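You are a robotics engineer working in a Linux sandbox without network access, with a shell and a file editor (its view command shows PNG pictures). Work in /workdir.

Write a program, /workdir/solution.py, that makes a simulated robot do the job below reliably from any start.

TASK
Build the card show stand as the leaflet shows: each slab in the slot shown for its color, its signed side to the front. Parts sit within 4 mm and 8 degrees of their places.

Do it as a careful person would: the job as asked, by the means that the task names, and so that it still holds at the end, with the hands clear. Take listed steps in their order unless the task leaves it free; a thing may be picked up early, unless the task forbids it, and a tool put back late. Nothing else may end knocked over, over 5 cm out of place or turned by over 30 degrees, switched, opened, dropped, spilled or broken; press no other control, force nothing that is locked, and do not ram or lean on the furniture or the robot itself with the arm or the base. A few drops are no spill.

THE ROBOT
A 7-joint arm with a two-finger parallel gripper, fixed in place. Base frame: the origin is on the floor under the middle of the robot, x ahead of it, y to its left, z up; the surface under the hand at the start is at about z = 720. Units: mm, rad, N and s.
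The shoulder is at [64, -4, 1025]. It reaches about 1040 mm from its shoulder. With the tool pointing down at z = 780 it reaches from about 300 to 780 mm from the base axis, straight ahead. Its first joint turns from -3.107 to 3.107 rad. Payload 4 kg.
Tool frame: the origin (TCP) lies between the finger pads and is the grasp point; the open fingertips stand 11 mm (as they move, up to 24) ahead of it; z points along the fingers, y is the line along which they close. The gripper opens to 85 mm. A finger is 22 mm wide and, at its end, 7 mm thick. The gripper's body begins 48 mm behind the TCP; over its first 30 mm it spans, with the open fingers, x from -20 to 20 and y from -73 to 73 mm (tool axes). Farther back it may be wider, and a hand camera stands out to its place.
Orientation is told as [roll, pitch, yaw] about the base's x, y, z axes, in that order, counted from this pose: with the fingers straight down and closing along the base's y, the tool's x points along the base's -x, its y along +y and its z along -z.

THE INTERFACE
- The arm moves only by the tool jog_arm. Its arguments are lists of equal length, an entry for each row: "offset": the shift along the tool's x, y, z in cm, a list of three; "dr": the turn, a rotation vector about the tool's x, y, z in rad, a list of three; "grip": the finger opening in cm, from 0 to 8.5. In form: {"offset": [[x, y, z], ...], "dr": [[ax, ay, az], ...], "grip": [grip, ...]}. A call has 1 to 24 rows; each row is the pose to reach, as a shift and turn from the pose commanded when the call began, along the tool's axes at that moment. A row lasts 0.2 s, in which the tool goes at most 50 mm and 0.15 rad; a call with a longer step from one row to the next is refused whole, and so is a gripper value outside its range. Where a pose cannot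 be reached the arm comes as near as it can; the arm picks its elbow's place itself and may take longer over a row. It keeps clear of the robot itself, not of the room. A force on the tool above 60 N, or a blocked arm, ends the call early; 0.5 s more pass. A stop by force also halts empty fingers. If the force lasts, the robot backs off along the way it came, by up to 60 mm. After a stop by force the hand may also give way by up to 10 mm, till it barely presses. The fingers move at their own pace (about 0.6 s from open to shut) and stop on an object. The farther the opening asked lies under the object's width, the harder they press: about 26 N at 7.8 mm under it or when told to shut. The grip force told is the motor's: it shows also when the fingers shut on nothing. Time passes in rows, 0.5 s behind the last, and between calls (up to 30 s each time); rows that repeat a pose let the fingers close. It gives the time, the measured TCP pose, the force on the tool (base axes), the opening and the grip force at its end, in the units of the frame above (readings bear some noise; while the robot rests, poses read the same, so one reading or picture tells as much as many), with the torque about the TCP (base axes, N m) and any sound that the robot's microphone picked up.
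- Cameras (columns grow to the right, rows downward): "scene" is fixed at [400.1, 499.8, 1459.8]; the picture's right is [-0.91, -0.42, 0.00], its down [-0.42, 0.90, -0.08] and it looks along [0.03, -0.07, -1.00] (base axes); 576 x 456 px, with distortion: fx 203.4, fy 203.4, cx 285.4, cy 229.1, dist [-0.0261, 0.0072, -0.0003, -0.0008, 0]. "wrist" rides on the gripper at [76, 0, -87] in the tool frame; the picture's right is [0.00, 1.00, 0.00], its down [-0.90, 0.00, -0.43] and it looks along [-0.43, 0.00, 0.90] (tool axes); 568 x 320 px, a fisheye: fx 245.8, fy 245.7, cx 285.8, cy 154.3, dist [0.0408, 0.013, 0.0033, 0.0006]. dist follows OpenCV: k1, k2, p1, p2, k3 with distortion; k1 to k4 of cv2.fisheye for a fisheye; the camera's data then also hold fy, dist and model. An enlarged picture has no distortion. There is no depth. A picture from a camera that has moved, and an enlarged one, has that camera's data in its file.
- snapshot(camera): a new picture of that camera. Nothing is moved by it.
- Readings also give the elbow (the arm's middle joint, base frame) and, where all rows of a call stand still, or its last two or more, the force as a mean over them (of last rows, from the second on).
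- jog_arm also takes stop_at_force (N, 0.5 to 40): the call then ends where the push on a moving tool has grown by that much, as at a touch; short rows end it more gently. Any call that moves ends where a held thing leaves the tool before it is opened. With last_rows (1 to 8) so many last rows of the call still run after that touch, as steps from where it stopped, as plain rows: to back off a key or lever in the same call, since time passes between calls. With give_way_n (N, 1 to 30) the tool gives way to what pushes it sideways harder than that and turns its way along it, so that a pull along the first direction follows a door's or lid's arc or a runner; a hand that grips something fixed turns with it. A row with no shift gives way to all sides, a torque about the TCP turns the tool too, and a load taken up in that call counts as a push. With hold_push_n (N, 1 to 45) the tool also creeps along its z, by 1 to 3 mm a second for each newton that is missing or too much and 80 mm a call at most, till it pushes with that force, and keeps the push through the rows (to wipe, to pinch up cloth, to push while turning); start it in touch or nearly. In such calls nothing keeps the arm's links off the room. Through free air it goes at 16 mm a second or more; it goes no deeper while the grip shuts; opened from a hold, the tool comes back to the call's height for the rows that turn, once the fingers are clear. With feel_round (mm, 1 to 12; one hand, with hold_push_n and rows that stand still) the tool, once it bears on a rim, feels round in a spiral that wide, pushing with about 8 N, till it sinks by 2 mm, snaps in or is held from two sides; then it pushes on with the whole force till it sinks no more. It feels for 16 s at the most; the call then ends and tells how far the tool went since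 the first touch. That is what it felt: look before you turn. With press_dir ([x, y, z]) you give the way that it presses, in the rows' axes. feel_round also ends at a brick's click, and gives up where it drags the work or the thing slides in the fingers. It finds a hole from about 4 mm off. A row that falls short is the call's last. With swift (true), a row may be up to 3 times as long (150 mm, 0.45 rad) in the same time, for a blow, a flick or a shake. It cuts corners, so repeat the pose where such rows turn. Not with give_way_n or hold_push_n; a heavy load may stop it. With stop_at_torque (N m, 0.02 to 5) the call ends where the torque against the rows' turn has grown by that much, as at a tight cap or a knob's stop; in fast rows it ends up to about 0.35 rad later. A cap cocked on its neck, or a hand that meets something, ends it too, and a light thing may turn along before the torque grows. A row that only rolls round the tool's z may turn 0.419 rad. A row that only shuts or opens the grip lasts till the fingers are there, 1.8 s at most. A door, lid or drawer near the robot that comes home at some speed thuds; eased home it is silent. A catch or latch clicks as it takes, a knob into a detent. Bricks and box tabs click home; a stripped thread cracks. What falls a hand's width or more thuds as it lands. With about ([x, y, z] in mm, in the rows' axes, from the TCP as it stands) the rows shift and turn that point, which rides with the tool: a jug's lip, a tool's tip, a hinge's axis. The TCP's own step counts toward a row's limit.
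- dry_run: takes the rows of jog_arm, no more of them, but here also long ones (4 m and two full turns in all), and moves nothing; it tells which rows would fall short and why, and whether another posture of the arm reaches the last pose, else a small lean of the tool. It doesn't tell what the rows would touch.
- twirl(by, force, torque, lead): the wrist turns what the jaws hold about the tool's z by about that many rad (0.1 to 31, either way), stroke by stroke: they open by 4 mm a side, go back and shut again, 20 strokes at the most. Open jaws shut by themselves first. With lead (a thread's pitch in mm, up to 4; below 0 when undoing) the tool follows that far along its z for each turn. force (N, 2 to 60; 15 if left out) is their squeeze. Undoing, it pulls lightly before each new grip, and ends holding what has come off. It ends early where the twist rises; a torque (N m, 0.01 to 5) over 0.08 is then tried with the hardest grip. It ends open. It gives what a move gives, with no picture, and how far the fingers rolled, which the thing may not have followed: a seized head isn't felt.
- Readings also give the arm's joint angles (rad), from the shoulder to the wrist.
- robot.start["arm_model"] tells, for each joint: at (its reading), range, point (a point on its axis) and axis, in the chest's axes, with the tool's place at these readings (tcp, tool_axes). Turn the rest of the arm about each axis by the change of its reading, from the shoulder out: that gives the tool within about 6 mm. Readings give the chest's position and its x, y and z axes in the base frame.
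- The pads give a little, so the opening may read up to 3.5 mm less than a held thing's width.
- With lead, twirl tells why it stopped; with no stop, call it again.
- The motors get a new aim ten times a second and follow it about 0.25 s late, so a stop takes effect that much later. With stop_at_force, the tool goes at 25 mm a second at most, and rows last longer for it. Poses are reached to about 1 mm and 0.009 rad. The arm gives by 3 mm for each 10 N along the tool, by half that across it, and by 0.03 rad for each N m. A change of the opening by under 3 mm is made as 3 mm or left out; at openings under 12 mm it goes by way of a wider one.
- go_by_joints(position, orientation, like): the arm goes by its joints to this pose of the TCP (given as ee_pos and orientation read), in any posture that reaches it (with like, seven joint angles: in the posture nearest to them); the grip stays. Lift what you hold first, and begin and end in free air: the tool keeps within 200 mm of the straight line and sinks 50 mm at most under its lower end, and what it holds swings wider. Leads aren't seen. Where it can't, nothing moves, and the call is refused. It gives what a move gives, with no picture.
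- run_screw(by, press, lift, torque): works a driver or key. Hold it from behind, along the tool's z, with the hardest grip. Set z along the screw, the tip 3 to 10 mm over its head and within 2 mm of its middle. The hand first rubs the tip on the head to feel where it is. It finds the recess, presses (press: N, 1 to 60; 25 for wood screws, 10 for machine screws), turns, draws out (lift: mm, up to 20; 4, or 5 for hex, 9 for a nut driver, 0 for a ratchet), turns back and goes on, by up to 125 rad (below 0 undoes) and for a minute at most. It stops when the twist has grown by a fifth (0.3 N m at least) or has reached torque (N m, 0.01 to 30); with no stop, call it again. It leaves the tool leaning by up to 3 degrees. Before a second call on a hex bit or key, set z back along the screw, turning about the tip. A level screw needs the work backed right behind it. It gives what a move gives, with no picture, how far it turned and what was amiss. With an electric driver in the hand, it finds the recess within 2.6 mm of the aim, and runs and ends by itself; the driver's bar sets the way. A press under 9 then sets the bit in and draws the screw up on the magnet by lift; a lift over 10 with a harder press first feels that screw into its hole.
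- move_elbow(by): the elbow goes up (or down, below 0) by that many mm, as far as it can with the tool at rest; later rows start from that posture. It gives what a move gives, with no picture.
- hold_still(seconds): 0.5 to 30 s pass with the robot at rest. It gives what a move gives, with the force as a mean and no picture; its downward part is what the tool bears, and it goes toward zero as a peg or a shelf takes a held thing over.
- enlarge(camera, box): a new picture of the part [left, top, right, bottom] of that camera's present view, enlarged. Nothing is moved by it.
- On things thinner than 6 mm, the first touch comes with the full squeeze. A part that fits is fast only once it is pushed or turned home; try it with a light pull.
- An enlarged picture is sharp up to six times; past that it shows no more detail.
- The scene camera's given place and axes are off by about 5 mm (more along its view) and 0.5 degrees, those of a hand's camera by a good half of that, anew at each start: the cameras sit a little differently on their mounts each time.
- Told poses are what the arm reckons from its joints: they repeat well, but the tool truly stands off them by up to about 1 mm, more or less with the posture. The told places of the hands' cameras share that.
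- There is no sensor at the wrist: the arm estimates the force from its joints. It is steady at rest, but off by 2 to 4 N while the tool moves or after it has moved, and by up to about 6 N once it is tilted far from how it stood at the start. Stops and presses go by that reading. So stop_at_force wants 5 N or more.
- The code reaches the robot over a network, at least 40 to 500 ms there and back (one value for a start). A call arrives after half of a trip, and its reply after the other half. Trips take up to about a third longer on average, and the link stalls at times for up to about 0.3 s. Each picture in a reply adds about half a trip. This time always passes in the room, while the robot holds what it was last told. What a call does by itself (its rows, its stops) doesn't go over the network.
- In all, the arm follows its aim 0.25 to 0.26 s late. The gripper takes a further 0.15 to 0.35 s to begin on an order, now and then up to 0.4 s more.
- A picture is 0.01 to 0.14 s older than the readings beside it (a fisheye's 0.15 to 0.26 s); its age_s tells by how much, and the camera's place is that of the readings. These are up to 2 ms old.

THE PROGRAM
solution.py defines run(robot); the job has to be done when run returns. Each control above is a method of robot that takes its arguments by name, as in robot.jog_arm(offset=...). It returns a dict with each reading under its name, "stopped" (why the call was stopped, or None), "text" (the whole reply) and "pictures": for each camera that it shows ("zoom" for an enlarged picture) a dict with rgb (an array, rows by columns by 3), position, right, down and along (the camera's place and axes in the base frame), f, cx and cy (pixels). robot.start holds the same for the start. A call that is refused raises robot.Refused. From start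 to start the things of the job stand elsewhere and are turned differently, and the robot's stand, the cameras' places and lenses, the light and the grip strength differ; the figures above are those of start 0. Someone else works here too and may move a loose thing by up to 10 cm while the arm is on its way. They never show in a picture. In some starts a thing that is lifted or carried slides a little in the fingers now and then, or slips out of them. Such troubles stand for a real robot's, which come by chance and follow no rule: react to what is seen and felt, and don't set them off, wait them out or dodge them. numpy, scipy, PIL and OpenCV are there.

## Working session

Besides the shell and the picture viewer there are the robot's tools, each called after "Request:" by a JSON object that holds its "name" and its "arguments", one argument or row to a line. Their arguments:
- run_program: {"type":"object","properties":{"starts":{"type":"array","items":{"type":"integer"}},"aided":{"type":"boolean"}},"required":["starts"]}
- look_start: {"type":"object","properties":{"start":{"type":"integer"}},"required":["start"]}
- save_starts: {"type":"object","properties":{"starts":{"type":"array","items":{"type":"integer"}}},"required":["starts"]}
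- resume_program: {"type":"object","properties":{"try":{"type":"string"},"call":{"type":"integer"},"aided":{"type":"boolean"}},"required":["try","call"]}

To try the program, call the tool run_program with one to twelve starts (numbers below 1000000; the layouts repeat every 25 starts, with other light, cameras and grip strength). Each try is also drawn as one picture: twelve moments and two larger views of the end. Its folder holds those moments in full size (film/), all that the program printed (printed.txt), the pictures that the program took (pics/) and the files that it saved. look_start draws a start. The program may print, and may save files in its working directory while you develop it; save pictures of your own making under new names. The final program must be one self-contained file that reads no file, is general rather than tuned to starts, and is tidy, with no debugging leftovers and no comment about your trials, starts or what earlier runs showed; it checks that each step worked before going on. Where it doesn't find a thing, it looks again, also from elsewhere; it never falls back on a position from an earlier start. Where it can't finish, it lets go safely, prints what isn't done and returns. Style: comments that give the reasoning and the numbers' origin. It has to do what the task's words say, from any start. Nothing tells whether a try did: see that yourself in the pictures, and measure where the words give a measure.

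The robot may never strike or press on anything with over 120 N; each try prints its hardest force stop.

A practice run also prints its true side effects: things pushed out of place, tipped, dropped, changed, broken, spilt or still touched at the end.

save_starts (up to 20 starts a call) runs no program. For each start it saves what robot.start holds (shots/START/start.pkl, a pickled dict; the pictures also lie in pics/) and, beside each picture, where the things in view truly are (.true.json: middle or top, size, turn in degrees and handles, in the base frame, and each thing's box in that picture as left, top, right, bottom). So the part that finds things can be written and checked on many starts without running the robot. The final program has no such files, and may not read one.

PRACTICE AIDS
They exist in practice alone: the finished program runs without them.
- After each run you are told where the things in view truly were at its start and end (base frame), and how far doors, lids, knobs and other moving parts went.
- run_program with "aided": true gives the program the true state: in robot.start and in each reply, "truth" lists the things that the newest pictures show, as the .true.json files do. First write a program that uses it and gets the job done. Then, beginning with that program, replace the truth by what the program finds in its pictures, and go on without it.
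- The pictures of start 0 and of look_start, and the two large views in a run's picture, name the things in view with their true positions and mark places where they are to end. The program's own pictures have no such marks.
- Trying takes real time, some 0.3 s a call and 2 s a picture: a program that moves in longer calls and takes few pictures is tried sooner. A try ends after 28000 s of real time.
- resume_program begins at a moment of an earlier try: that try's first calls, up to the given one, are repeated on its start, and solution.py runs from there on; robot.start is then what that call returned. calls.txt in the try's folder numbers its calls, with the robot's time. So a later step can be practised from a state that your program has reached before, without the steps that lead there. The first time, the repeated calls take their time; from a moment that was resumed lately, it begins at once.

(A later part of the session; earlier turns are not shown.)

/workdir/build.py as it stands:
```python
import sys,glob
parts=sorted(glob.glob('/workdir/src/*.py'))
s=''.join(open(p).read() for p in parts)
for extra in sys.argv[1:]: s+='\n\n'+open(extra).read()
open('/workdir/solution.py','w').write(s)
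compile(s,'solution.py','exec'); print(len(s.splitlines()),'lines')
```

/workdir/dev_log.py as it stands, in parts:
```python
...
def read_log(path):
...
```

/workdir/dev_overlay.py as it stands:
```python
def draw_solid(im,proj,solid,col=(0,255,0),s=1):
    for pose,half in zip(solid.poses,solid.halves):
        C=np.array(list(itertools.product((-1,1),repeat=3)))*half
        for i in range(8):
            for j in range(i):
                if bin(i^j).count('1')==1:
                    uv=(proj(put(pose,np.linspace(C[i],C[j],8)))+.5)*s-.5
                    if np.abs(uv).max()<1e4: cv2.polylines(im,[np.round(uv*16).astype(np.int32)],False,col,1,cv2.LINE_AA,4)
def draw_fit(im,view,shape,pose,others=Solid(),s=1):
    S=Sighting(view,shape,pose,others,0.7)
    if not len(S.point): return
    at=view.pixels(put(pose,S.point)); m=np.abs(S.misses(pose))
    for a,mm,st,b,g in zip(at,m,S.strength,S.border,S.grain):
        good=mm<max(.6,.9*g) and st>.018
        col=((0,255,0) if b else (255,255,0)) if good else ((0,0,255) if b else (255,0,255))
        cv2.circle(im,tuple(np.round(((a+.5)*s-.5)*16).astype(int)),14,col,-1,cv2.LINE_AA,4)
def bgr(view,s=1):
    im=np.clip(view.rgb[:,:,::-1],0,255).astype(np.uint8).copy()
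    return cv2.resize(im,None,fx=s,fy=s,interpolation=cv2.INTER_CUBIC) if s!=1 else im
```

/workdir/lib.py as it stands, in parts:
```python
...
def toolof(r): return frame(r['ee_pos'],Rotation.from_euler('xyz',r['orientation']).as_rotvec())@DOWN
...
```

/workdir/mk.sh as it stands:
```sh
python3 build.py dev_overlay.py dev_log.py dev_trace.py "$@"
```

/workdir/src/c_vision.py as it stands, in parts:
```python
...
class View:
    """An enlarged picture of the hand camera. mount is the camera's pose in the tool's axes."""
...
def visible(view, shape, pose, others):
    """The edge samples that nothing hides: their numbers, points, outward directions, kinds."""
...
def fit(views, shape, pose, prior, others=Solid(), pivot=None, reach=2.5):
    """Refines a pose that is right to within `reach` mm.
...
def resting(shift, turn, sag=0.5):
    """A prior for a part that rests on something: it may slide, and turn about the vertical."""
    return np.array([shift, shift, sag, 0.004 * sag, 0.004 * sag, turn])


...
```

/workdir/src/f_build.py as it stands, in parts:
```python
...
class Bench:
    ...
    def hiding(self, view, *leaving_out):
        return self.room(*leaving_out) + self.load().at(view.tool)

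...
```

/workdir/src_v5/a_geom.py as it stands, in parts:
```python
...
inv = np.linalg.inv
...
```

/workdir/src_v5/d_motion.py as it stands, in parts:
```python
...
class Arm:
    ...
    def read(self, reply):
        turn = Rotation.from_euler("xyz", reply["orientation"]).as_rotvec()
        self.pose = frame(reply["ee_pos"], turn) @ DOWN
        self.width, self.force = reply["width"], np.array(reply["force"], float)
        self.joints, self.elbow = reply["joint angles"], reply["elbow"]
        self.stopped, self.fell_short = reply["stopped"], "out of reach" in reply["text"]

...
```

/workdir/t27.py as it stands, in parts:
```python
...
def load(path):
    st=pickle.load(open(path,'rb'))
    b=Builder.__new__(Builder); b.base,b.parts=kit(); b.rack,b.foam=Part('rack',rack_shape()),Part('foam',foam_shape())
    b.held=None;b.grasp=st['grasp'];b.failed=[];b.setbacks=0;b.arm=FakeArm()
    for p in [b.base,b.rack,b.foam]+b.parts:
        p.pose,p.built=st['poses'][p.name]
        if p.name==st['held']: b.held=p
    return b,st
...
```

```bash
cd /workdir; sh mk.sh; cat dev_log.py | head -60; cat dev_trace.py | head -60; cat truthsum.py; cat t18.py
```

```text
2584 lines
import pickle, time as _time
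np.set_printoptions(precision=2,suppress=True,linewidth=160)
class Logged:
    """dev: records all calls"""
    def __init__(s,robot):
        s.r=robot; s.start=robot.start; s.Refused=robot.Refused; s.f=open('calls.pkl','wb'); s.n=0; s.truth=robot.start.get('truth'); s.last=dict(robot.start); s.last.setdefault('time',0); s.put('start',{},robot.start)
    def put(s,name,kw,rep):
        rep=dict(rep); pics={}
        for k,p in rep.get('pictures',{}).items():
            p=dict(p); p['rgb']=cv2.imencode('.png',p['rgb'])[1].tobytes(); pics[k]=p
        rep['pictures']=pics
        pickle.dump((name,kw,rep),s.f); s.f.flush()
    def __getattr__(s,name):
        def call(**kw):
            if s.n>1400: raise RuntimeError('dev cap')
            rep=getattr(s.r,name)(**kw); s.n+=1; s.put(name,kw,rep); s.lastreply=rep
            if rep.get('truth'): s.truth=rep['truth']
            if 'ee_pos' in rep: s.last=rep
            return rep
        return call
def read_log(path):
    out=[]
    with open(path,'rb') as f:
        while True:
            try: name,kw,rep=pickle.load(f)
            except EOFError: return out
            for p in rep['pictures'].values(): p['rgb']=cv2.imdecode(np.frombuffer(p['rgb'],np.uint8),1)
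            out.append((name,kw,rep))
import os,sys,traceback
_robot=None; _depth=[0]; _pic=[0]
_tf=open('trace.txt','w')
def _say(*a,loud=False):
    print('%5.0f #%d'%(_robot.last['time'],_robot.n),*a,flush=True,file=_tf)
    if loud: print('%5.0f #%d'%(_robot.last['time'],_robot.n),*a,flush=True)
_fit=fit; _fits=[]
def fit(views,shape,pose,prior,others=Solid(),pivot=None,reach=2.5):
    r=_fit(views,shape,pose,prior,others,pivot,reach)
    if len(views)==1: _fits.append((views[0],shape,r[0],others,r[1],pose))
    return r
def _dump(tag):
    seen={}
    for v,sh,p,o,m,p0 in sorted(_fits,key=lambda f:f[4]): seen.setdefault(id(v),(v,{}))[1][sh.kind+sh.colour]=(sh,p,o)
    for v,d in seen.values():
        im=bgr(v)
        for sh,p,o in d.values(): draw_fit(im,v,sh,p,o)
        cv2.putText(im,'%d %s'%(_robot.n,tag),(4,560),0,.6,(255,255,255),2)
        cv2.imwrite('ov_%03d_%s.jpg'%(_robot.n,tag),im)
def _rel(a,b):
    d=inv(a)@b; return '%s %s'%(np.round(d[:3,3],1),np.round(turn_of(d)*1000).astype(int))
def _wrap(cls,name,after=None,pics=False):
    if not hasattr(cls,name): return
    f=getattr(cls,name)
    def g(self,*a,**k):
        if pics: _fits.clear()
        pre=dict(grasp=getattr(self,'grasp',None),base=self.base.pose if hasattr(self,'base') else None,pose=getattr(a[0],'pose',None) if a else None,t=_time.process_time(),held=self.held,n=len(_fits))
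        try: r=f(self,*a,**k)
        except Trouble as e:
            if not getattr(e,'told',0): _say('TROUBLE in',name,e,_marks(),'w',_robot.last['width'],'F',_robot.last['force'],(_robot.last['stopped'] or '')[:40],loud=True); e.told=1
            if pics: _dump(name)
            raise
        if after:
            t=after(self,r,pre,*a)
            if t: _say(name,t,_marks() if pics else '','cpu %.0f'%(_time.process_time()-pre['t']))
        if pics: _dump(name)
        return r
    setattr(cls,name,g)
def _marks():
    d={}
    for f in _fits: d[f[1].kind[0]+f[1].colour[:2]]=max(d.get(f[1].kind[0]+f[1].colour[:2],0),round(float(f[4]),2))
    return ' '.join('%s:%.2f'%kv for kv in d.items())
def _pp(q): return '%s:%s'%(q.name[:2]+q.shape.kind[0],None if q.pose is None else '%.0f,%.0f,%.0f/%.0f/%.0f%s'%(*put(q.pose,q.shape.middle),np.degrees(heading(q.pose[:3,0])),np.degrees(np.arccos(min(1,q.pose[2,2]))),'' if q.side_known else '?'))
def _state(s,tag):
    pickle.dump(dict(n=_robot.n,mount=s.arm.mount,gain=s.arm.gain,grasp=s.grasp,held=s.held and s.held.name,poses={p.name:(p.pose,p.built) for p in [s.base,s.rack,s.foam]+s.parts}),open('state_%03d_%s.pkl'%(_robot.n,tag),'wb'))
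def _prewrap(name):
    f=getattr(Builder,name)
    def g(self,*a,**k): _state(self,name); return f(self,*a,**k)
    setattr(Builder,name,g)
for _n in ('pick','carry','find_fallen','see_joint','survey','inspect','see_loose'): _prewrap(_n)
_wrap(Builder,'calibrate',lambda s,r,p:'%s base %s %.1f'%(np.round(s.arm.mount[:3,3],1),s.base.pose[:3,3],np.degrees(heading(s.base.pose[:3,0]))),True)
_wrap(Builder,'survey',lambda s,r,p,*a:' '.join(_pp(q) for q in [s.rack,s.foam]+s.parts if not q.built))
_wrap(Builder,'check_parts',lambda s,r,p,*a:'lost: '+', '.join(q.name for q in [s.rack,s.foam]+s.parts if q.pose is None))
_wrap(Builder,'find_standing',lambda s,r,p,*a:'lost: '+', '.join(q.name for q in [s.rack,s.foam]+s.parts if q.pose is None))
_wrap(Builder,'find_fallen',lambda s,r,p,part,*a:_pp(part))
_wrap(Builder,'look_for_label',lambda s,r,p,part,*a:_fits and ' '.join(_pp(q) for q in s.parts[6:] if not q.built),True)
_cg=Arm.can_go
def can_go(self,*w):
    r=_cg(self,*w)
    if not r or _robot.n<3: _say('  can_go',r,_robot.lastreply['text'][:170],np.array(self.joints))
import json,pickle,numpy as np,sys,glob
for s in sorted(int(x.split('/')[1]) for x in glob.glob('shots/*')):
    d=pickle.load(open(f'shots/{s}/start.pkl','rb'))
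    T={}
    for c in ['scene','wrist']:
        for t in json.load(open(f'shots/{s}/pics/000_{c}.true.json'))['things']:
            T[(t['name'],tuple(t['centre']))]=t
    print('START',s,d['ee_pos'],d['orientation'],d['chest position'],np.round(d['joint angles'],2), 'cam',d['pictures']['scene']['position'],d['pictures']['scene']['f'],d['pictures']['scene']['rgb'].shape,d['pictures']['wrist']['f'])
    for t in T.values():
        if t['name'] not in ('autograph slab','short post','tall post','slotted rail'): print('   ',t['name'],t['centre'],t.get('size'),t.get('yaw'),t.get('foot_top_z'))
    print('    slabs',[(t['centre'][:2],t['yaw']) for t in T.values() if t['name']=='autograph slab'])
    print('    posts',[(t['centre'],t['size'][2]) for t in T.values() if 'post' in t['name']])
    print('    rails',[(t['centre'],t['yaw'],t['size']) for t in T.values() if 'rail' in t['name']])
import sys,pickle,numpy as np
def log(run):
    out=[]
    with open(f'/workdir/runs/{run}/calls.pkl','rb') as f:
        while True:
            try: out.append(pickle.load(f))
            except EOFError: return out
for run in sys.argv[1:]:
    L=log(run); base=None; seen={}
    for k,(n,kw,r) in enumerate(L):
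        for t in r.get('truth') or []:
            if t['name']=='display base': base=t
        for t in r.get('truth') or []:
            if 'slab' in t['name'] and base:
                a=np.radians(base['yaw']); d=np.array(t['centre'])-base['centre']; x,y=d[0]*np.cos(a)+d[1]*np.sin(a),-d[0]*np.sin(a)+d[1]*np.cos(a)
                if abs(abs(x)-44)<3 and int(t['centre'][2]) in (797,869,934):
                    key=(int(np.sign(x)),int(t['centre'][2])); v=t['tilt']
                    if seen.get(key,0)!=v: print(run,k,key,'tilt',v,'y %.1f'%y)
                    seen[key]=v
```

Request:
{"name": "run_program", "arguments": {
  "starts": [100,101,102,103,104,105,106,107,108,109,110,111],
  "aided": true
}}

```text
start 100: the program ran to its end; ended at 906 s after 520 calls; force stops 0; side effects: none; picture: runs/026_start100/film.png
truly, at the start (base frame, mm): display base middle [441.0, 252.0, 732.0], turned -41.0 degrees; short post middle [263.0, 536.0, 766.0], turned -52.0 degrees; short post middle [226.0, 583.0, 766.0], turned -52.0 degrees; slotted rail middle [139.0, 478.0, 751.0], turned -52.0 degrees; tall post middle [299.0, 488.0, 799.0], turned -52.0 degrees; tall post middle [189.0, 631.0, 799.0], turned -52.0 degrees; slotted rail middle [193.0, 520.0, 751.0], turned -52.0 degrees; autograph slab middle [635.0, -11.0, 794.0], turned -56.0 degrees; autograph slab middle [631.0, 111.0, 794.0], turned 124.0 degrees; autograph slab middle [581.0, -47.0, 794.0], turned 124.0 degrees; autograph slab middle [689.0, 25.0, 794.0], turned -56.0 degrees; autograph slab middle [523.0, 39.0, 794.0], turned -56.0 degrees; autograph slab middle [577.0, 75.0, 794.0], turned -56.0 degrees; sorting block middle [606.0, 32.0, 734.0], turned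 -56.0 degrees; card show stand leaflet middle [761.0, 495.0, 853.0], turned -45.0 degrees
truly, at the end (base frame, mm): display base middle [441.0, 252.0, 732.0], turned -41.0 degrees; short post middle [363.0, 320.0, 770.0], turned 49.0 degrees; short post middle [518.0, 185.0, 770.0], turned -41.0 degrees; slotted rail middle [479.0, 295.0, 870.0], turned 139.0 degrees; tall post middle [401.0, 364.0, 803.0], turned -131.0 degrees; tall post middle [556.0, 228.0, 803.0], turned -131.0 degrees; slotted rail middle [441.0, 253.0, 805.0], turned -41.0 degrees; autograph slab middle [369.0, 238.0, 797.0], turned -41.0 degrees; autograph slab middle [436.0, 180.0, 797.0], turned -41.0 degrees; autograph slab middle [408.0, 282.0, 869.0], turned -41.0 degrees; autograph slab middle [474.0, 224.0, 869.0], turned -41.0 degrees; autograph slab middle [446.0, 324.0, 934.0], turned -41.0 degrees; autograph slab middle [511.0, 266.0, 934.0], turned -41.0 degrees
   56 #38   untwist [-0.29 -0.23 -0.79  2.53 -0.61  0.26  0.54] -> [ 0.44  0.05 -0.18  1.67  0.01  1.43 -0.1 ] None
The stand is built.
  906 #520 done, real 1497 s, cpu 168 s

start 101: the program ran to its end; ended at 914 s after 490 calls; force stops 0; side effects: none; picture: runs/026_start101/film.png
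truly, at the start (base frame, mm): display base middle [390.0, 351.0, 732.0], turned 118.0 degrees; short post middle [199.0, 616.0, 766.0], turned -44.0 degrees; short post middle [155.0, 657.0, 766.0], turned -44.0 degrees; slotted rail middle [85.0, 540.0, 751.0], turned -44.0 degrees; tall post middle [242.0, 574.0, 799.0], turned -44.0 degrees; tall post middle [112.0, 699.0, 799.0], turned -44.0 degrees; slotted rail middle [132.0, 590.0, 751.0], turned -44.0 degrees; autograph slab middle [591.0, 55.0, 794.0], turned -43.0 degrees; autograph slab middle [559.0, 173.0, 794.0], turned 137.0 degrees; autograph slab middle [546.0, 7.0, 794.0], turned 137.0 degrees; autograph slab middle [635.0, 102.0, 794.0], turned -43.0 degrees; autograph slab middle [471.0, 78.0, 794.0], turned -43.0 degrees; autograph slab middle [515.0, 126.0, 794.0], turned -43.0 degrees; sorting block middle [553.0, 90.0, 734.0], turned -43.0 degrees
truly, at the end (base frame, mm): display base middle [390.0, 351.0, 732.0], turned 118.0 degrees; short post middle [341.0, 442.0, 770.0], turned 118.0 degrees; slotted rail middle [339.0, 324.0, 870.0], turned -62.0 degrees; tall post middle [388.0, 233.0, 803.0], turned 29.0 degrees; tall post middle [289.0, 414.0, 803.0], turned 28.0 degrees; slotted rail middle [390.0, 351.0, 805.0], turned -62.0 degrees; autograph slab middle [462.0, 339.0, 797.0], turned 118.0 degrees; autograph slab middle [420.0, 417.0, 797.0], turned 118.0 degrees; autograph slab middle [410.0, 312.0, 869.0], turned 118.0 degrees; autograph slab middle [368.0, 390.0, 869.0], turned 118.0 degrees; autograph slab middle [359.0, 285.0, 934.0], turned 118.0 degrees; autograph slab middle [318.0, 363.0, 934.0], turned 118.0 degrees
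The stand is built.
  914 #490 done, real 1544 s, cpu 154 s

start 102: the program ran to its end; ended at 789 s after 474 calls; force stops 0; side effects: none; picture: runs/026_start102/film.png
truly, at the start (base frame, mm): display base middle [431.0, 270.0, 732.0], turned 141.0 degrees; short post middle [318.0, 532.0, 766.0], turned -41.0 degrees; short post middle [273.0, 572.0, 766.0], turned -41.0 degrees; slotted rail middle [208.0, 452.0, 751.0], turned -41.0 degrees; tall post middle [363.0, 492.0, 799.0], turned -41.0 degrees; tall post middle [228.0, 611.0, 799.0], turned -41.0 degrees; slotted rail middle [253.0, 503.0, 751.0], turned -41.0 degrees; autograph slab middle [739.0, 6.0, 794.0], turned -41.0 degrees; autograph slab middle [703.0, 124.0, 794.0], turned 139.0 degrees; autograph slab middle [696.0, -43.0, 794.0], turned 139.0 degrees; autograph slab middle [782.0, 55.0, 794.0], turned -41.0 degrees; autograph slab middle [618.0, 26.0, 794.0], turned -41.0 degrees; autograph slab middle [661.0, 75.0, 794.0], turned -41.0 degrees; sorting block middle [700.0, 41.0, 734.0], turned -41.0 degrees
truly, at the end (base frame, mm): display base middle [431.0, 270.0, 732.0], turned 141.0 degrees; short post middle [511.0, 204.0, 770.0], turned 51.0 degrees; short post middle [351.0, 336.0, 770.0], turned 141.0 degrees; slotted rail middle [395.0, 225.0, 870.0], turned -39.0 degrees; tall post middle [474.0, 160.0, 803.0], turned 51.0 degrees; tall post middle [314.0, 290.0, 803.0], turned 51.0 degrees; slotted rail middle [431.0, 270.0, 805.0], turned -40.0 degrees; autograph slab middle [501.0, 287.0, 797.0], turned 141.0 degrees; autograph slab middle [434.0, 342.0, 797.0], turned 141.0 degrees; autograph slab middle [465.0, 242.0, 869.0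], turned 140.0 degrees; autograph slab middle [397.0, 298.0, 869.0], turned 140.0 degrees; autograph slab middle [428.0, 197.0, 934.0], turned 141.0 degrees; autograph slab middle [361.0, 253.0, 934.0], turned 141.0 degrees
The stand is built.
  788 #474 done, real 1415 s, cpu 135 s

start 103: the program ran to its end; ended at 867 s after 507 calls; force stops 0; side effects: none; picture: runs/026_start103/film.png
truly, at the start (base frame, mm): display base middle [411.0, 347.0, 732.0], turned -159.0 degrees; short post middle [274.0, 612.0, 766.0], turned -48.0 degrees; short post middle [234.0, 657.0, 766.0], turned -48.0 degrees; slotted rail middle [155.0, 546.0, 751.0], turned -48.0 degrees; tall post middle [314.0, 568.0, 799.0], turned -48.0 degrees; tall post middle [194.0, 702.0, 799.0], turned -48.0 degrees; slotted rail middle [205.0, 591.0, 751.0], turned -48.0 degrees; autograph slab middle [683.0, 0.0, 794.0], turned -53.0 degrees; autograph slab middle [672.0, 122.0, 794.0], turned 127.0 degrees; autograph slab middle [632.0, -40.0, 794.0], turned 127.0 degrees; autograph slab middle [735.0, 39.0, 794.0], turned -53.0 degrees; autograph slab middle [568.0, 43.0, 794.0], turned -53.0 degrees; autograph slab middle [620.0, 82.0, 794.0], turned -53.0 degrees; foam block middle [205.0, 591.0, 730.0], turned -48.0 degrees
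truly, at the end (base frame, mm): display base middle [411.0, 347.0, 732.0], turned -159.0 degrees; short post middle [506.0, 384.0, 770.0], turned 111.0 degrees; short post middle [315.0, 310.0, 770.0], turned -159.0 degrees; slotted rail middle [431.0, 293.0, 870.0], turned 21.0 degrees; tall post middle [528.0, 330.0, 803.0], turned 111.0 degrees; tall post middle [335.0, 256.0, 803.0], turned 111.0 degrees; slotted rail middle [410.0, 347.0, 805.0], turned 21.0 degrees; autograph slab middle [431.0, 417.0, 797.0], turned -159.0 degrees; autograph slab middle [349.0, 385.0, 797.0], turned -159.0 degrees; autograph slab middle [451.0, 362.0, 869.0], turned -159.0 degrees; autograph slab middle [370.0, 331.0, 869.0], turned -159.0 degrees; autograph slab middle [472.0, 309.0, 934.0], turned -159.0 degrees; autograph slab middle [391.0, 278.0, 934.0], turned -159.0 degrees
  372 #226 TROUBLE in see_loose the middle rail is not where it was rwa:0.15 w 50.2 F [-0.3, -0.1, 0.6] 
Trying again: the middle rail is not where it was.
The stand is built.
  867 #507 done, real 1492 s, cpu 172 s

start 104: the program ran to its end; ended at 846 s after 467 calls; force stops 0; side effects: none; picture: runs/026_start104/film.png
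truly, at the start (base frame, mm): display base middle [515.0, 371.0, 732.0], turned 78.0 degrees; short post middle [347.0, 655.0, 766.0], turned -40.0 degrees; short post middle [301.0, 693.0, 766.0], turned -40.0 degrees; slotted rail middle [239.0, 572.0, 751.0], turned -40.0 degrees; tall post middle [393.0, 616.0, 799.0], turned -40.0 degrees; tall post middle [255.0, 731.0, 799.0], turned -40.0 degrees; slotted rail middle [282.0, 624.0, 751.0], turned -40.0 degrees; autograph slab middle [779.0, 87.0, 794.0], turned -41.0 degrees; autograph slab middle [743.0, 205.0, 794.0], turned 139.0 degrees; autograph slab middle [736.0, 38.0, 794.0], turned 139.0 degrees; autograph slab middle [821.0, 136.0, 794.0], turned -41.0 degrees; autograph slab middle [658.0, 107.0, 794.0], turned -41.0 degrees; autograph slab middle [700.0, 156.0, 794.0], turned -41.0 degrees
truly, at the end (base frame, mm): display base middle [515.0, 371.0, 732.0], turned 78.0 degrees; short post middle [494.0, 270.0, 770.0], turned -12.0 degrees; slotted rail middle [458.0, 383.0, 870.0], turned -102.0 degrees; tall post middle [437.0, 282.0, 803.0], turned -12.0 degrees; tall post middle [480.0, 484.0, 803.0], turned -12.0 degrees; slotted rail middle [515.0, 370.0, 805.0], turned 78.0 degrees; autograph slab middle [562.0, 316.0, 797.0], turned 78.0 degrees; autograph slab middle [580.0, 402.0, 797.0], turned 78.0 degrees; autograph slab middle [506.0, 328.0, 869.0], turned 78.0 degrees; autograph slab middle [524.0, 414.0, 869.0], turned 78.0 degrees; autograph slab middle [449.0, 340.0, 934.0], turned 78.0 degrees; autograph slab middle [468.0, 426.0, 934.0], turned 78.0 degrees
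The stand is built.
  846 #467 done, real 1341 s, cpu 106 s

start 105: the program ran to its end; ended at 792 s after 492 calls; force stops 0; side effects: none; picture: runs/026_start105/film.png
truly, at the start (base frame, mm): display base middle [455.0, 338.0, 732.0], turned 163.0 degrees; short post middle [279.0, 594.0, 766.0], turned -43.0 degrees; short post middle [236.0, 635.0, 766.0], turned -43.0 degrees; slotted rail middle [167.0, 517.0, 751.0], turned -43.0 degrees; tall post middle [323.0, 553.0, 799.0], turned -43.0 degrees; tall post middle [192.0, 676.0, 799.0], turned -43.0 degrees; slotted rail middle [213.0, 567.0, 751.0], turned -43.0 degrees; autograph slab middle [687.0, 45.0, 794.0], turned -42.0 degrees; autograph slab middle [653.0, 163.0, 794.0], turned 138.0 degrees; autograph slab middle [644.0, -4.0, 794.0], turned 138.0 degrees; autograph slab middle [731.0, 93.0, 794.0], turned -42.0 degrees; autograph slab middle [566.0, 66.0, 794.0], turned -42.0 degrees; autograph slab middle [610.0, 114.0, 794.0], turned -42.0 degrees; foam block middle [212.0, 566.0, 730.0], turned -43.0 degrees
truly, at the end (base frame, mm): display base middle [455.0, 338.0, 732.0], turned 163.0 degrees; short post middle [554.0, 308.0, 770.0], turned 73.0 degrees; short post middle [357.0, 368.0, 770.0], turned 163.0 degrees; slotted rail middle [438.0, 283.0, 870.0], turned -17.0 degrees; tall post middle [340.0, 312.0, 803.0], turned 73.0 degrees; slotted rail middle [455.0, 338.0, 805.0], turned 163.0 degrees; autograph slab middle [514.0, 381.0, 797.0], turned 163.0 degrees; autograph slab middle [430.0, 406.0, 797.0], turned 163.0 degrees; autograph slab middle [497.0, 325.0, 869.0], turned 163.0 degrees; autograph slab middle [413.0, 351.0,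 869.0], turned 163.0 degrees; autograph slab middle [480.0, 270.0, 934.0], turned 163.0 degrees; autograph slab middle [396.0, 296.0, 934.0], turned 163.0 degrees
  340 #223 TROUBLE in see_loose the middle rail is not where it was rwa:0.12 w 50.0 F [0.0, 1.4, 0.1] 
Trying again: the middle rail is not where it was.
The stand is built.
  792 #492 done, real 1373 s, cpu 161 s

start 106: the program ran to its end; ended at 799 s after 456 calls; force stops 0; side effects: none; picture: runs/026_start106/film.png
truly, at the start (base frame, mm): display base middle [442.0, 325.0, 732.0], turned 138.0 degrees; short post middle [304.0, 631.0, 766.0], turned -32.0 degrees; short post middle [253.0, 662.0, 766.0], turned -32.0 degrees; slotted rail middle [208.0, 534.0, 751.0], turned -32.0 degrees; tall post middle [355.0, 599.0, 799.0], turned -32.0 degrees; tall post middle [202.0, 694.0, 799.0], turned -32.0 degrees; slotted rail middle [244.0, 591.0, 751.0], turned -32.0 degrees; autograph slab middle [688.0, 76.0, 794.0], turned -68.0 degrees; autograph slab middle [708.0, 197.0, 794.0], turned 112.0 degrees; autograph slab middle [628.0, 51.0, 794.0], turned 112.0 degrees; autograph slab middle [748.0, 101.0, 794.0], turned -68.0 degrees; autograph slab middle [588.0, 147.0, 794.0], turned -68.0 degrees; autograph slab middle [648.0, 172.0, 794.0], turned -68.0 degrees; foam block middle [244.0, 591.0, 730.0], turned -32.0 degrees
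truly, at the end (base frame, mm): display base middle [442.0, 326.0, 732.0], turned 138.0 degrees; short post middle [519.0, 257.0, 770.0], turned -132.0 degrees; short post middle [365.0, 394.0, 770.0], turned 48.0 degrees; slotted rail middle [404.0, 282.0, 870.0], turned -42.0 degrees; tall post middle [480.0, 214.0, 803.0], turned 48.0 degrees; tall post middle [327.0, 351.0, 803.0], turned 48.0 degrees; slotted rail middle [442.0, 325.0, 805.0], turned 138.0 degrees; autograph slab middle [513.0, 339.0, 797.0], turned 138.0 degrees; autograph slab middle [447.0, 398.0, 797.0], turned 138.0 degrees; autograph slab middle [474.0, 296.0, 869.0], turned 138.0 degrees; autograph slab middle [408.0, 354.0, 869.0], turned 138.0 degrees; autograph slab middle [437.0, 252.0, 934.0], turned 139.0 degrees; autograph slab middle [370.0, 312.0, 934.0], turned 138.0 degrees
The stand is built.
  798 #456 done, real 1348 s, cpu 148 s

start 107: the program ran to its end; ended at 827 s after 509 calls; force stops 0; side effects: none; picture: runs/026_start107/film.png
truly, at the start (base frame, mm): display base middle [556.0, 391.0, 732.0], turned -34.0 degrees; short post middle [362.0, 630.0, 766.0], turned -40.0 degrees; short post middle [316.0, 669.0, 766.0], turned -40.0 degrees; slotted rail middle [253.0, 548.0, 751.0], turned -40.0 degrees; tall post middle [407.0, 591.0, 799.0], turned -40.0 degrees; tall post middle [270.0, 707.0, 799.0], turned -40.0 degrees; slotted rail middle [297.0, 600.0, 751.0], turned -40.0 degrees; autograph slab middle [745.0, 119.0, 794.0], turned -39.0 degrees; autograph slab middle [704.0, 235.0, 794.0], turned 141.0 degrees; autograph slab middle [704.0, 69.0, 794.0], turned 141.0 degrees; autograph slab middle [785.0, 170.0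, 794.0], turned -39.0 degrees; autograph slab middle [623.0, 134.0, 794.0], turned -39.0 degrees; autograph slab middle [664.0, 184.0, 794.0], turned -39.0 degrees; sorting block middle [704.0, 152.0, 734.0], turned -39.0 degrees
truly, at the end (base frame, mm): display base middle [556.0, 391.0, 732.0], turned -34.0 degrees; short post middle [470.0, 448.0, 770.0], turned -124.0 degrees; short post middle [642.0, 334.0, 770.0], turned -124.0 degrees; slotted rail middle [588.0, 439.0, 870.0], turned -34.0 degrees; tall post middle [503.0, 496.0, 803.0], turned -34.0 degrees; tall post middle [674.0, 381.0, 803.0], turned -34.0 degrees; slotted rail middle [556.0, 391.0, 805.0], turned -34.0 degrees; autograph slab middle [487.0, 367.0, 797.0], turned -34.0 degrees; autograph slab middle [560.0, 319.0, 797.0], turned -34.0 degrees; autograph slab middle [520.0, 416.0, 869.0], turned -34.0 degrees; autograph slab middle [593.0, 366.0, 869.0], turned -34.0 degrees; autograph slab middle [552.0, 464.0, 934.0], turned -34.0 degrees; autograph slab middle [626.0, 415.0, 934.0], turned -34.0 degrees
The stand is built.
  827 #509 done, real 1394 s, cpu 153 s

start 108: the program ran to its end; ended at 728 s after 482 calls; force stops 0; side effects: none; picture: runs/026_start108/film.png
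truly, at the start (base frame, mm): display base middle [445.0, 320.0, 732.0], turned -147.0 degrees; short post middle [274.0, 600.0, 766.0], turned -49.0 degrees; short post middle [235.0, 646.0, 766.0], turned -49.0 degrees; slotted rail middle [153.0, 536.0, 751.0], turned -49.0 degrees; tall post middle [313.0, 555.0, 799.0], turned -49.0 degrees; tall post middle [196.0, 691.0, 799.0], turned -49.0 degrees; slotted rail middle [205.0, 581.0, 751.0], turned -49.0 degrees; autograph slab middle [677.0, 37.0, 794.0], turned -42.0 degrees; autograph slab middle [642.0, 154.0, 794.0], turned 138.0 degrees; autograph slab middle [633.0, -12.0, 794.0], turned 138.0 degrees; autograph slab middle [720.0, 85.0, 794.0], turned -42.0 degrees; autograph slab middle [556.0, 57.0, 794.0], turned -42.0 degrees; autograph slab middle [599.0, 105.0, 794.0], turned -42.0 degrees; foam block middle [204.0, 580.0, 730.0], turned -49.0 degrees
truly, at the end (base frame, mm): display base middle [445.0, 320.0, 732.0], turned -147.0 degrees; short post middle [531.0, 377.0, 770.0], turned 124.0 degrees; short post middle [359.0, 264.0, 770.0], turned -147.0 degrees; slotted rail middle [477.0, 271.0, 870.0], turned 34.0 degrees; tall post middle [563.0, 328.0, 803.0], turned 123.0 degrees; tall post middle [391.0, 215.0, 803.0], turned 124.0 degrees; slotted rail middle [445.0, 321.0, 805.0], turned -147.0 degrees; autograph slab middle [451.0, 393.0, 797.0], turned -147.0 degrees; autograph slab middle [377.0, 344.0, 797.0], turned -147.0 degrees; autograph slab middle [482.0, 344.0, 869.0], turned -147.0 degrees; autograph slab middle [409.0, 296.0, 869.0], turned -147.0 degrees; autograph slab middle [513.0, 296.0, 934.0], turned -146.0 degrees; autograph slab middle [440.0, 248.0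, 934.0], turned -146.0 degrees
The stand is built.
  728 #482 done, real 1313 s, cpu 125 s

start 109: the program ran to its end; ended at 900 s after 493 calls; force stops 0; side effects: none; picture: runs/026_start109/film.png
truly, at the start (base frame, mm): display base middle [439.0, 334.0, 732.0], turned -61.0 degrees; short post middle [278.0, 600.0, 766.0], turned -49.0 degrees; short post middle [239.0, 646.0, 766.0], turned -49.0 degrees; slotted rail middle [158.0, 537.0, 751.0], turned -49.0 degrees; tall post middle [317.0, 555.0, 799.0], turned -49.0 degrees; tall post middle [200.0, 691.0, 799.0], turned -49.0 degrees; slotted rail middle [209.0, 581.0, 751.0], turned -49.0 degrees; autograph slab middle [666.0, 11.0, 794.0], turned -65.0 degrees; autograph slab middle [682.0, 133.0, 794.0], turned 115.0 degrees; autograph slab middle [607.0, -16.0, 794.0], turned 115.0 degrees; autograph slab middle [725.0, 39.0, 794.0], turned -65.0 degrees; autograph slab middle [564.0, 79.0, 794.0], turned -65.0 degrees; autograph slab middle [623.0, 106.0, 794.0], turned -65.0 degrees; foam block middle [209.0, 580.0, 730.0], turned -49.0 degrees
truly, at the end (base frame, mm): display base middle [439.0, 334.0, 732.0], turned -61.0 degrees; short post middle [388.0, 424.0, 770.0], turned 30.0 degrees; short post middle [490.0, 244.0, 770.0], turned -60.0 degrees; slotted rail middle [489.0, 362.0, 870.0], turned 119.0 degrees; tall post middle [439.0, 451.0, 803.0], turned -151.0 degrees; tall post middle [540.0, 272.0, 803.0], turned -150.0 degrees; slotted rail middle [439.0, 334.0, 805.0], turned -61.0 degrees; autograph slab middle [367.0, 344.0, 797.0], turned -61.0 degrees; autograph slab middle [409.0, 266.0, 797.0], turned -61.0 degrees; autograph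 slab middle [418.0, 372.0, 869.0], turned -60.0 degrees; autograph slab middle [461.0, 296.0, 869.0], turned -60.0 degrees; autograph slab middle [468.0, 401.0, 934.0], turned -61.0 degrees; autograph slab middle [511.0, 324.0, 934.0], turned -60.0 degrees
  108 #48   untwist [ 1.45 -0.    1.52  2.02 -0.33  0.7  -2.47] -> [ 0.33  0.01  0.22  1.66 -0.    1.46 -0.02] None
The stand is built.
  899 #493 done, real 1572 s, cpu 165 s

start 110: the program ran to its end; ended at 881 s after 519 calls; force stops 0; side effects: none; picture: runs/026_start110/film.png
truly, at the start (base frame, mm): display base middle [437.0, 305.0, 732.0], turned -42.0 degrees; short post middle [273.0, 591.0, 766.0], turned -48.0 degrees; short post middle [233.0, 636.0, 766.0], turned -48.0 degrees; slotted rail middle [154.0, 524.0, 751.0], turned -48.0 degrees; tall post middle [313.0, 546.0, 799.0], turned -48.0 degrees; tall post middle [193.0, 680.0, 799.0], turned -48.0 degrees; slotted rail middle [204.0, 570.0, 751.0], turned -48.0 degrees; autograph slab middle [685.0, 60.0, 794.0], turned -39.0 degrees; autograph slab middle [646.0, 177.0, 794.0], turned 141.0 degrees; autograph slab middle [644.0, 10.0, 794.0], turned 141.0 degrees; autograph slab middle [726.0, 111.0, 794.0], turned -39.0 degrees; autograph slab middle [563.0, 76.0, 794.0], turned -39.0 degrees; autograph slab middle [605.0, 127.0, 794.0], turned -39.0 degrees; foam block middle [204.0, 569.0, 730.0], turned -48.0 degrees
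truly, at the end (base frame, mm): display base middle [437.0, 305.0, 732.0], turned -42.0 degrees; short post middle [360.0, 374.0, 770.0], turned 48.0 degrees; short post middle [514.0, 236.0, 770.0], turned -42.0 degrees; slotted rail middle [476.0, 349.0, 870.0], turned 138.0 degrees; tall post middle [399.0, 417.0, 803.0], turned -42.0 degrees; tall post middle [553.0, 280.0, 803.0], turned -132.0 degrees; slotted rail middle [437.0, 306.0, 805.0], turned -42.0 degrees; autograph slab middle [366.0, 291.0, 797.0], turned -42.0 degrees; autograph slab middle [431.0, 233.0, 797.0], turned -42.0 degrees; autograph slab middle [405.0, 335.0, 869.0], turned -42.0 degrees; autograph slab middle [471.0, 276.0, 869.0], turned -42.0 degrees; autograph slab middle [443.0, 378.0, 934.0], turned -42.0 degrees; autograph slab middle [508.0, 319.0, 934.0], turned -42.0 degrees
  202 #128 TROUBLE in see_loose the top rail is not where it was rwa:0.29 w 50.0 F [0.1, -1.7, 3.3] 
Trying again: the top rail is not where it was.
The stand is built.
  880 #519 done, real 1524 s, cpu 194 s

start 111: the program ran to its end; ended at 1098 s after 533 calls; force stops 0; side effects: none; picture: runs/026_start111/film.png
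truly, at the start (base frame, mm): display base middle [424.0, 350.0, 732.0], turned -99.0 degrees; short post middle [280.0, 588.0, 766.0], turned -48.0 degrees; short post middle [240.0, 633.0, 766.0], turned -48.0 degrees; slotted rail middle [161.0, 522.0, 751.0], turned -48.0 degrees; tall post middle [320.0, 544.0, 799.0], turned -48.0 degrees; tall post middle [200.0, 678.0, 799.0], turned -48.0 degrees; slotted rail middle [212.0, 567.0, 751.0], turned -48.0 degrees; autograph slab middle [624.0, 52.0, 794.0], turned -46.0 degrees; autograph slab middle [598.0, 172.0, 794.0], turned 134.0 degrees; autograph slab middle [577.0, 7.0, 794.0], turned 134.0 degrees; autograph slab middle [671.0, 97.0, 794.0], turned -46.0 degrees; autograph slab middle [505.0, 82.0, 794.0], turned -46.0 degrees; autograph slab middle [552.0, 127.0, 794.0], turned -46.0 degrees; sorting block middle [588.0, 90.0, 734.0], turned -46.0 degrees
truly, at the end (base frame, mm): display base middle [424.0, 350.0, 732.0], turned -99.0 degrees; short post middle [439.0, 451.0, 770.0], turned 171.0 degrees; short post middle [408.0, 248.0, 770.0], turned -99.0 degrees; slotted rail middle [481.0, 341.0, 870.0], turned 81.0 degrees; tall post middle [497.0, 442.0, 803.0], turned 171.0 degrees; tall post middle [465.0, 239.0, 803.0], turned 171.0 degrees; slotted rail middle [423.0, 349.0, 805.0], turned 81.0 degrees; autograph slab middle [373.0, 402.0, 797.0], turned -99.0 degrees; autograph slab middle [360.0, 315.0, 797.0], turned -99.0 degrees; autograph slab middle [430.0, 393.0, 869.0], turned -99.0 degrees; autograph slab middle [417.0, 306.0, 869.0], turned -99.0 degrees; autograph slab middle [488.0, 384.0, 934.0], turned -99.0 degrees; autograph slab middle [474.0, 298.0, 934.0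], turned -99.0 degrees
 1034 #500 TROUBLE in inspect the stand is not where it was sye:1.00 bwa:0.55 w 84.7 F [1.3, -0.2, 0.4] 
Trying again: the stand is not where it was.
The stand is built.
 1097 #533 done, real 1680 s, cpu 182 s
```

```bash
cd /workdir; ls runs | tail -14; tail -25 runs/026_start111/trace.txt | cut -c1-260; ls runs/026_start111 | grep -E "ov_(49|50|53)|state_(49|50|53)"
```

```text
025_start84
025_start86
026_start100
026_start101
026_start102
026_start103
026_start104
026_start105
026_start106
026_start107
026_start108
026_start109
026_start110
026_start111
  909 #441 see_joint held [ 0.1 -0.2  0.2] [-1  0  1] stand [ 0.3 -0.1  0.5] [-2  0 -2] sre:1.00 bwa:0.82 cpu 0
  918 #446 insert True off [-0.1  0.  -0.2] F [ 0.4 -0.3  2.5]   cpu 0
  925 #450 see_built red slab [0.3 0.2 0.1] [ 1 -3  1] sre:1.00 cpu 0
  925 #450   plan yellow slab open 26 [ 0.  0. 65.] [array([ 0.02, -0.  , 28.  ])] down 1.00 cpu 10
  947 #455 see_loose yellow slab [-0.5 -0.2 -0.1] [-3  0 19] sye:1.00 cpu 0
  957 #461 see_loose yellow slab [ 0.3 -0.5  0.1] [-2  0  0] sye:1.00 cpu 0
  974 #471 pick yellow slab w 6.5 at [  1.   0. 100.] tool z [ 0.  0. -1.] q [588.14   1.09  -1.11  -0.  ]  cpu 11
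  983 #475 see_joint held [-0.  -0.  -3.9] [ 0  0 -1] stand [ 0.  -0.2 -0.9] [2 1 0] sye:1.00 bwa:0.90 cpu 0
  987 #478 see_joint held [ 0.  0. -0.] [0 0 0] stand [-0.   0.4 -0.4] [1 0 0] sye:1.00 bwa:0.90 cpu 0
  993 #480 carry to stand roll 0.11/0.17 depth 11.2 down 0.99 q [441.38   0.76   0.42   0.13] j [0.05 0.76 0.46]  cpu 1
  993 #481 see_joint held [ 0.1 -0.2 -0. ] [-1 -1  0] stand [-0.  -0.1  0.7] [-1  1  0] sye:1.00 bwa:0.83 cpu 0
 1000 #484 insert True off [ 0.1  0.3 -0.3] F [ 1.4 -0.9  2.1]   cpu 0
 1006 #488 see_built yellow slab [1.3 0.3 0.1] [  1 -10  -2] sye:1.00 cpu 0
 1034 #500 TROUBLE in inspect the stand is not where it was sye:1.00 bwa:0.55 w 84.7 F [1.3, -0.2, 0.4] 
 1065 #521 check_parts lost:   cpu 5
 1065 #521 find_standing lost:   cpu 0
 1065 #521 survey rat:588,90,734/134/0 fot:211,567,730/132/0  cpu 6
 1097 #533 see_built orange slab [ 0.4 -0.2 -0.2] [ 2  0 -5]  cpu 1
 1097 #533 see_built purple slab [ 0.2 -0.1 -0.1] [ 1 -3  1]  cpu 1
 1097 #533 see_built green slab [-0.   0.3 -0.3] [-1 -1  1]  cpu 1
 1097 #533 see_built blue slab [0.1 0.4 0. ] [ 2  0 -4]  cpu 1
 1097 #533 see_built red slab [ 0.1  0.4 -0.2] [ 0 -3  3]  cpu 1
 1097 #533 see_built yellow slab [0.  1.1 0.1] [ 5  2 -3]  cpu 1
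 1097 #533 inspect ora:2 pur:1 gre:-1 blu:2 red:0 yel:5  cpu 5
 1097 #533 done, real 1680 s, cpu 182 s
state_502_survey.pkl
```

```bash
cd /workdir; cat t39.py; cat t27.py; cat lib.py; grep -h "TROUBLE" runs/026_*/trace.txt | cut -c1-200
```

```text
exec(open('/workdir/t27.py').read().split("if __name__")[0])
import os
for path in sorted(glob.glob('runs/*/state*inspect*')):
    run=os.path.dirname(path)
    try: b,st=load(path)
    except Exception as e: print(path,'ERR',e); continue
    L=read_log(run+'/calls.pkl'); V=[]; T=None
    for k,(n,kw,r) in enumerate(L):
        if 'ee_pos' in r: last=r
        if k>st['n'] and 'zoom' in r['pictures']:
            V.append(View(r['pictures']['zoom'],st['mount'],toolof(last),last['width'],st['gain'])); T=r.get('truth')
            if len(V)==2: break
    if len(V)<2: continue
    b.views_round=lambda *a:V
    marks={}
    sb=b.see_built
    def f(part,views):
        r=sb(part,views); marks[part]=r[1]; return r
    b.see_built=f
    try: b.inspect()
    except Trouble as e: print(path,e); continue
    print(path[5:],' '.join('%s:%.0f/%.2f'%(q.name[:3],1000*turn_of(q.offset())[0],marks[q]) for q in b.parts[6:]),[t.get('tilt') for t in T or [] if 'slab' in t['name']],flush=True)
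exec(open('/workdir/lib.py').read())
class FakeArm: pass
def load(path):
    st=pickle.load(open(path,'rb'))
    b=Builder.__new__(Builder); b.base,b.parts=kit(); b.rack,b.foam=Part('rack',rack_shape()),Part('foam',foam_shape())
    b.held=None;b.grasp=st['grasp'];b.failed=[];b.setbacks=0;b.arm=FakeArm()
    for p in [b.base,b.rack,b.foam]+b.parts:
        p.pose,p.built=st['poses'][p.name]
        if p.name==st['held']: b.held=p
    return b,st
if __name__=='__main__':
  for path in sys.argv[1:]:
    b,st=load(path); print(path)
    for part in b.parts:
        if part.built: continue
        t=time.process_time()
        try: g=plan_grip(part,b.seat_lists(part),b.room(part),[])
        except Trouble as e: print(part.name,e); part.pose=part.seat.pose(); part.built=True; continue
        t1=time.process_time(); b.held,b.grasp=part,g.grasp
        pl=b.best_placing(); t2=time.process_time()
        print('%-18s open %.0f tip %s z %s | %s roll %.2f/%.2f q %s cpu %.1f %.1f'%(part.name,g.opening,np.round(put(g.grasp,fingertip(width_of(part.shape,g.grasp)))),g.grasp[:3,2],pl.seat is part.seat,pl.roll,pl.last_roll,np.array(posture(pl.pose(0)@g.grasp)),t1-t,t2-t1))
        b.held=None; part.pose=part.seat.pose(); part.built=True
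import glob,json,time,sys
for f in sorted(glob.glob('/workdir/src/*.py'))+['/workdir/dev_overlay.py','/workdir/dev_log.py']: exec(compile(open(f).read(),f,'exec'))
def toolof(r): return frame(r['ee_pos'],Rotation.from_euler('xyz',r['orientation']).as_rotvec())@DOWN
def views_of(run,mount=np.eye(4)):
    V=[]
    for n,kw,r in read_log(f'/workdir/runs/{run}/calls.pkl'):
        if 'ee_pos' in r: last=r
        if 'zoom' in r['pictures']: V.append(View(r['pictures']['zoom'],mount,toolof(last),last['width']))
    return V
def truth_of(run):
    s=int(run.split('start')[1])%25
    T={}
    for c in ['scene','wrist']:
        for t in json.load(open(f'/workdir/shots/{s}/pics/000_{c}.true.json'))['things']: T[(t['name'],tuple(t['centre']))]=t
    return list(T.values())
  372 #226 TROUBLE in see_loose the middle rail is not where it was rwa:0.15 w 50.2 F [-0.3, -0.1, 0.6] 
  340 #223 TROUBLE in see_loose the middle rail is not where it was rwa:0.12 w 50.0 F [0.0, 1.4, 0.1] 
  202 #128 TROUBLE in see_loose the top rail is not where it was rwa:0.29 w 50.0 F [0.1, -1.7, 3.3] 
 1034 #500 TROUBLE in inspect the stand is not where it was sye:1.00 bwa:0.55 w 84.7 F [1.3, -0.2, 0.4] 
```

```bash
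cd /workdir; cat dev_overlay.py; cat > t50.py <<'EOF'
exec(open('/workdir/t27.py').read().split("if __name__")[0])
import os
for path in sorted(glob.glob('runs/026*/state*inspect*')):
    run=os.path.dirname(path)
    b,st=load(path)
    L=read_log(run+'/calls.pkl'); V=[]
    for k,(n,kw,r) in enumerate(L):
        if 'ee_pos' in r: last=r
        if k>st['n'] and 'zoom' in r['pictures']:
            V.append(View(r['pictures']['zoom'],st['mount'],toolof(last),last['width'],st['gain']))
            if len(V)==3: break
    members,stand=b.stand(); out=[]
    for i,v in enumerate(V):
        others=b.hiding(v,*members)
        pose,mark=fit([v],stand,b.base.pose,resting(1.5,0.008,0.4),others)
        out.append('%.2f n%d %s'%(mark,len(visible(v,stand,pose,others)[0]),np.round((inv(b.base.pose)@pose)[:3,3],1)))
        if mark<0.62:
            im=bgr(v); draw_fit(im,v,stand,pose,others); cv2.imwrite('pics/insp_%s_%d_%d.png'%(run[-3:],st['n'],i),im)
    print(path[5:],out,flush=True)
EOF
python3 t50.py; ls pics/insp_*
```

```text
def draw_solid(im,proj,solid,col=(0,255,0),s=1):
    for pose,half in zip(solid.poses,solid.halves):
        C=np.array(list(itertools.product((-1,1),repeat=3)))*half
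        for i in range(8):
            for j in range(i):
                if bin(i^j).count('1')==1:
                    uv=(proj(put(pose,np.linspace(C[i],C[j],8)))+.5)*s-.5
                    if np.abs(uv).max()<1e4: cv2.polylines(im,[np.round(uv*16).astype(np.int32)],False,col,1,cv2.LINE_AA,4)
def draw_fit(im,view,shape,pose,others=Solid(),s=1):
    S=Sighting(view,shape,pose,others,0.7)
    if not len(S.point): return
    at=view.pixels(put(pose,S.point)); m=np.abs(S.misses(pose))
    for a,mm,st,b,g in zip(at,m,S.strength,S.border,S.grain):
        good=mm<max(.6,.9*g) and st>.018
        col=((0,255,0) if b else (255,255,0)) if good else ((0,0,255) if b else (255,0,255))
        cv2.circle(im,tuple(np.round(((a+.5)*s-.5)*16).astype(int)),14,col,-1,cv2.LINE_AA,4)
def bgr(view,s=1):
    im=np.clip(view.rgb[:,:,::-1],0,255).astype(np.uint8).copy()
    return cv2.resize(im,None,fx=s,fy=s,interpolation=cv2.INTER_CUBIC) if s!=1 else im
026_start100/state_486_inspect.pkl ['0.91 n514 [-0.4  0.4 -0.3]', '0.85 n319 [-1.5  0.4 -0.6]', '0.87 n536 [-0.9 -0.  -0.5]']
026_start100/state_509_inspect.pkl ['0.85 n502 [-0.6  0.5 -0.1]', '0.78 n358 [-0.8 -0.1 -0.4]', '0.85 n536 [-0.5 -0.3 -0.6]']
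026_start101/state_460_inspect.pkl ['0.69 n261 [ 0.   0.4 -0.3]', '0.85 n440 [-0.   0.3 -0.6]', '0.94 n308 [-0.1  0.2 -0.5]']
026_start101/state_479_inspect.pkl ['0.75 n216 [ 0.1  0.7 -0.3]', '0.78 n465 [ 0.   0.1 -0.5]', '0.93 n306 [ 0.4  0.8 -0.7]']
026_start102/state_463_inspect.pkl ['0.83 n275 [-0.1 -1.2 -0.1]', '0.76 n579 [-0.5 -0.6 -0.3]', '0.88 n254 [-0.5 -1.1  0.1]']
026_start103/state_495_inspect.pkl ['0.91 n295 [-0.6  0.5 -0.2]', '0.81 n460 [ 0.1  0.5 -0.4]', '0.75 n450 [ 0.8  0.1 -0.2]']
026_start104/state_456_inspect.pkl ['0.70 n398 [-0.1  0.2  0.2]', '0.85 n432 [-0.2  0.  -0.1]', '0.89 n278 [-0.2 -0.5 -0.1]']
026_start105/state_480_inspect.pkl ['0.90 n334 [ 0.2 -0.3 -0.1]', '0.77 n448 [-0.4 -0.1  0. ]', '0.70 n233 [-0.1 -0.5 -0.1]']
026_start106/state_445_inspect.pkl ['0.86 n274 [-1.  -0.1 -0.7]', '0.79 n478 [ 0.1 -0.4 -0.3]', '0.85 n272 [ 0.  -0.3 -0.2]']
026_start107/state_475_inspect.pkl ['0.89 n477 [-0.7 -0.3 -0. ]', '0.87 n500 [ 0.3  0.2 -0.5]', '0.89 n481 [-0.1  0.5 -0.2]']
026_start107/state_496_inspect.pkl ['0.86 n478 [ 0.3 -0.4 -0.1]', '0.82 n499 [ 0.1 -0.3 -0.4]', '0.88 n498 [-0.2  0.4 -0.2]']
026_start108/state_470_inspect.pkl ['0.83 n262 [-0.2  0.7 -0.7]', '0.75 n467 [ 0.8  0.7 -0.9]', '0.74 n519 [-0.2  0.5 -1.1]']
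026_start109/state_481_inspect.pkl ['0.91 n475 [ 0.6 -0.  -1.1]', '0.86 n416 [-0.   0.1 -0.7]', '0.89 n461 [-0.  -0.4 -0.3]']
026_start110/state_508_inspect.pkl ['0.85 n469 [ 0.1  0.4 -0.7]', '0.89 n485 [-0.2  0.9 -0.3]', '0.87 n472 [-1.1  0.8 -0.2]']
026_start111/state_488_inspect.pkl ['0.55 n237 [ 0.3  0.7 -0.3]', '0.72 n458 [ 0.5  0.3 -1. ]', '0.87 n340 [ 0.2  0.3 -1.1]']
026_start111/state_521_inspect.pkl ['0.64 n264 [-0.1  0.3 -0.2]', '0.79 n462 [ 0.4  0.7 -0.6]', '0.82 n390 [ 0.6  0.2 -0.7]']
pics/insp_111_488_0.png
```

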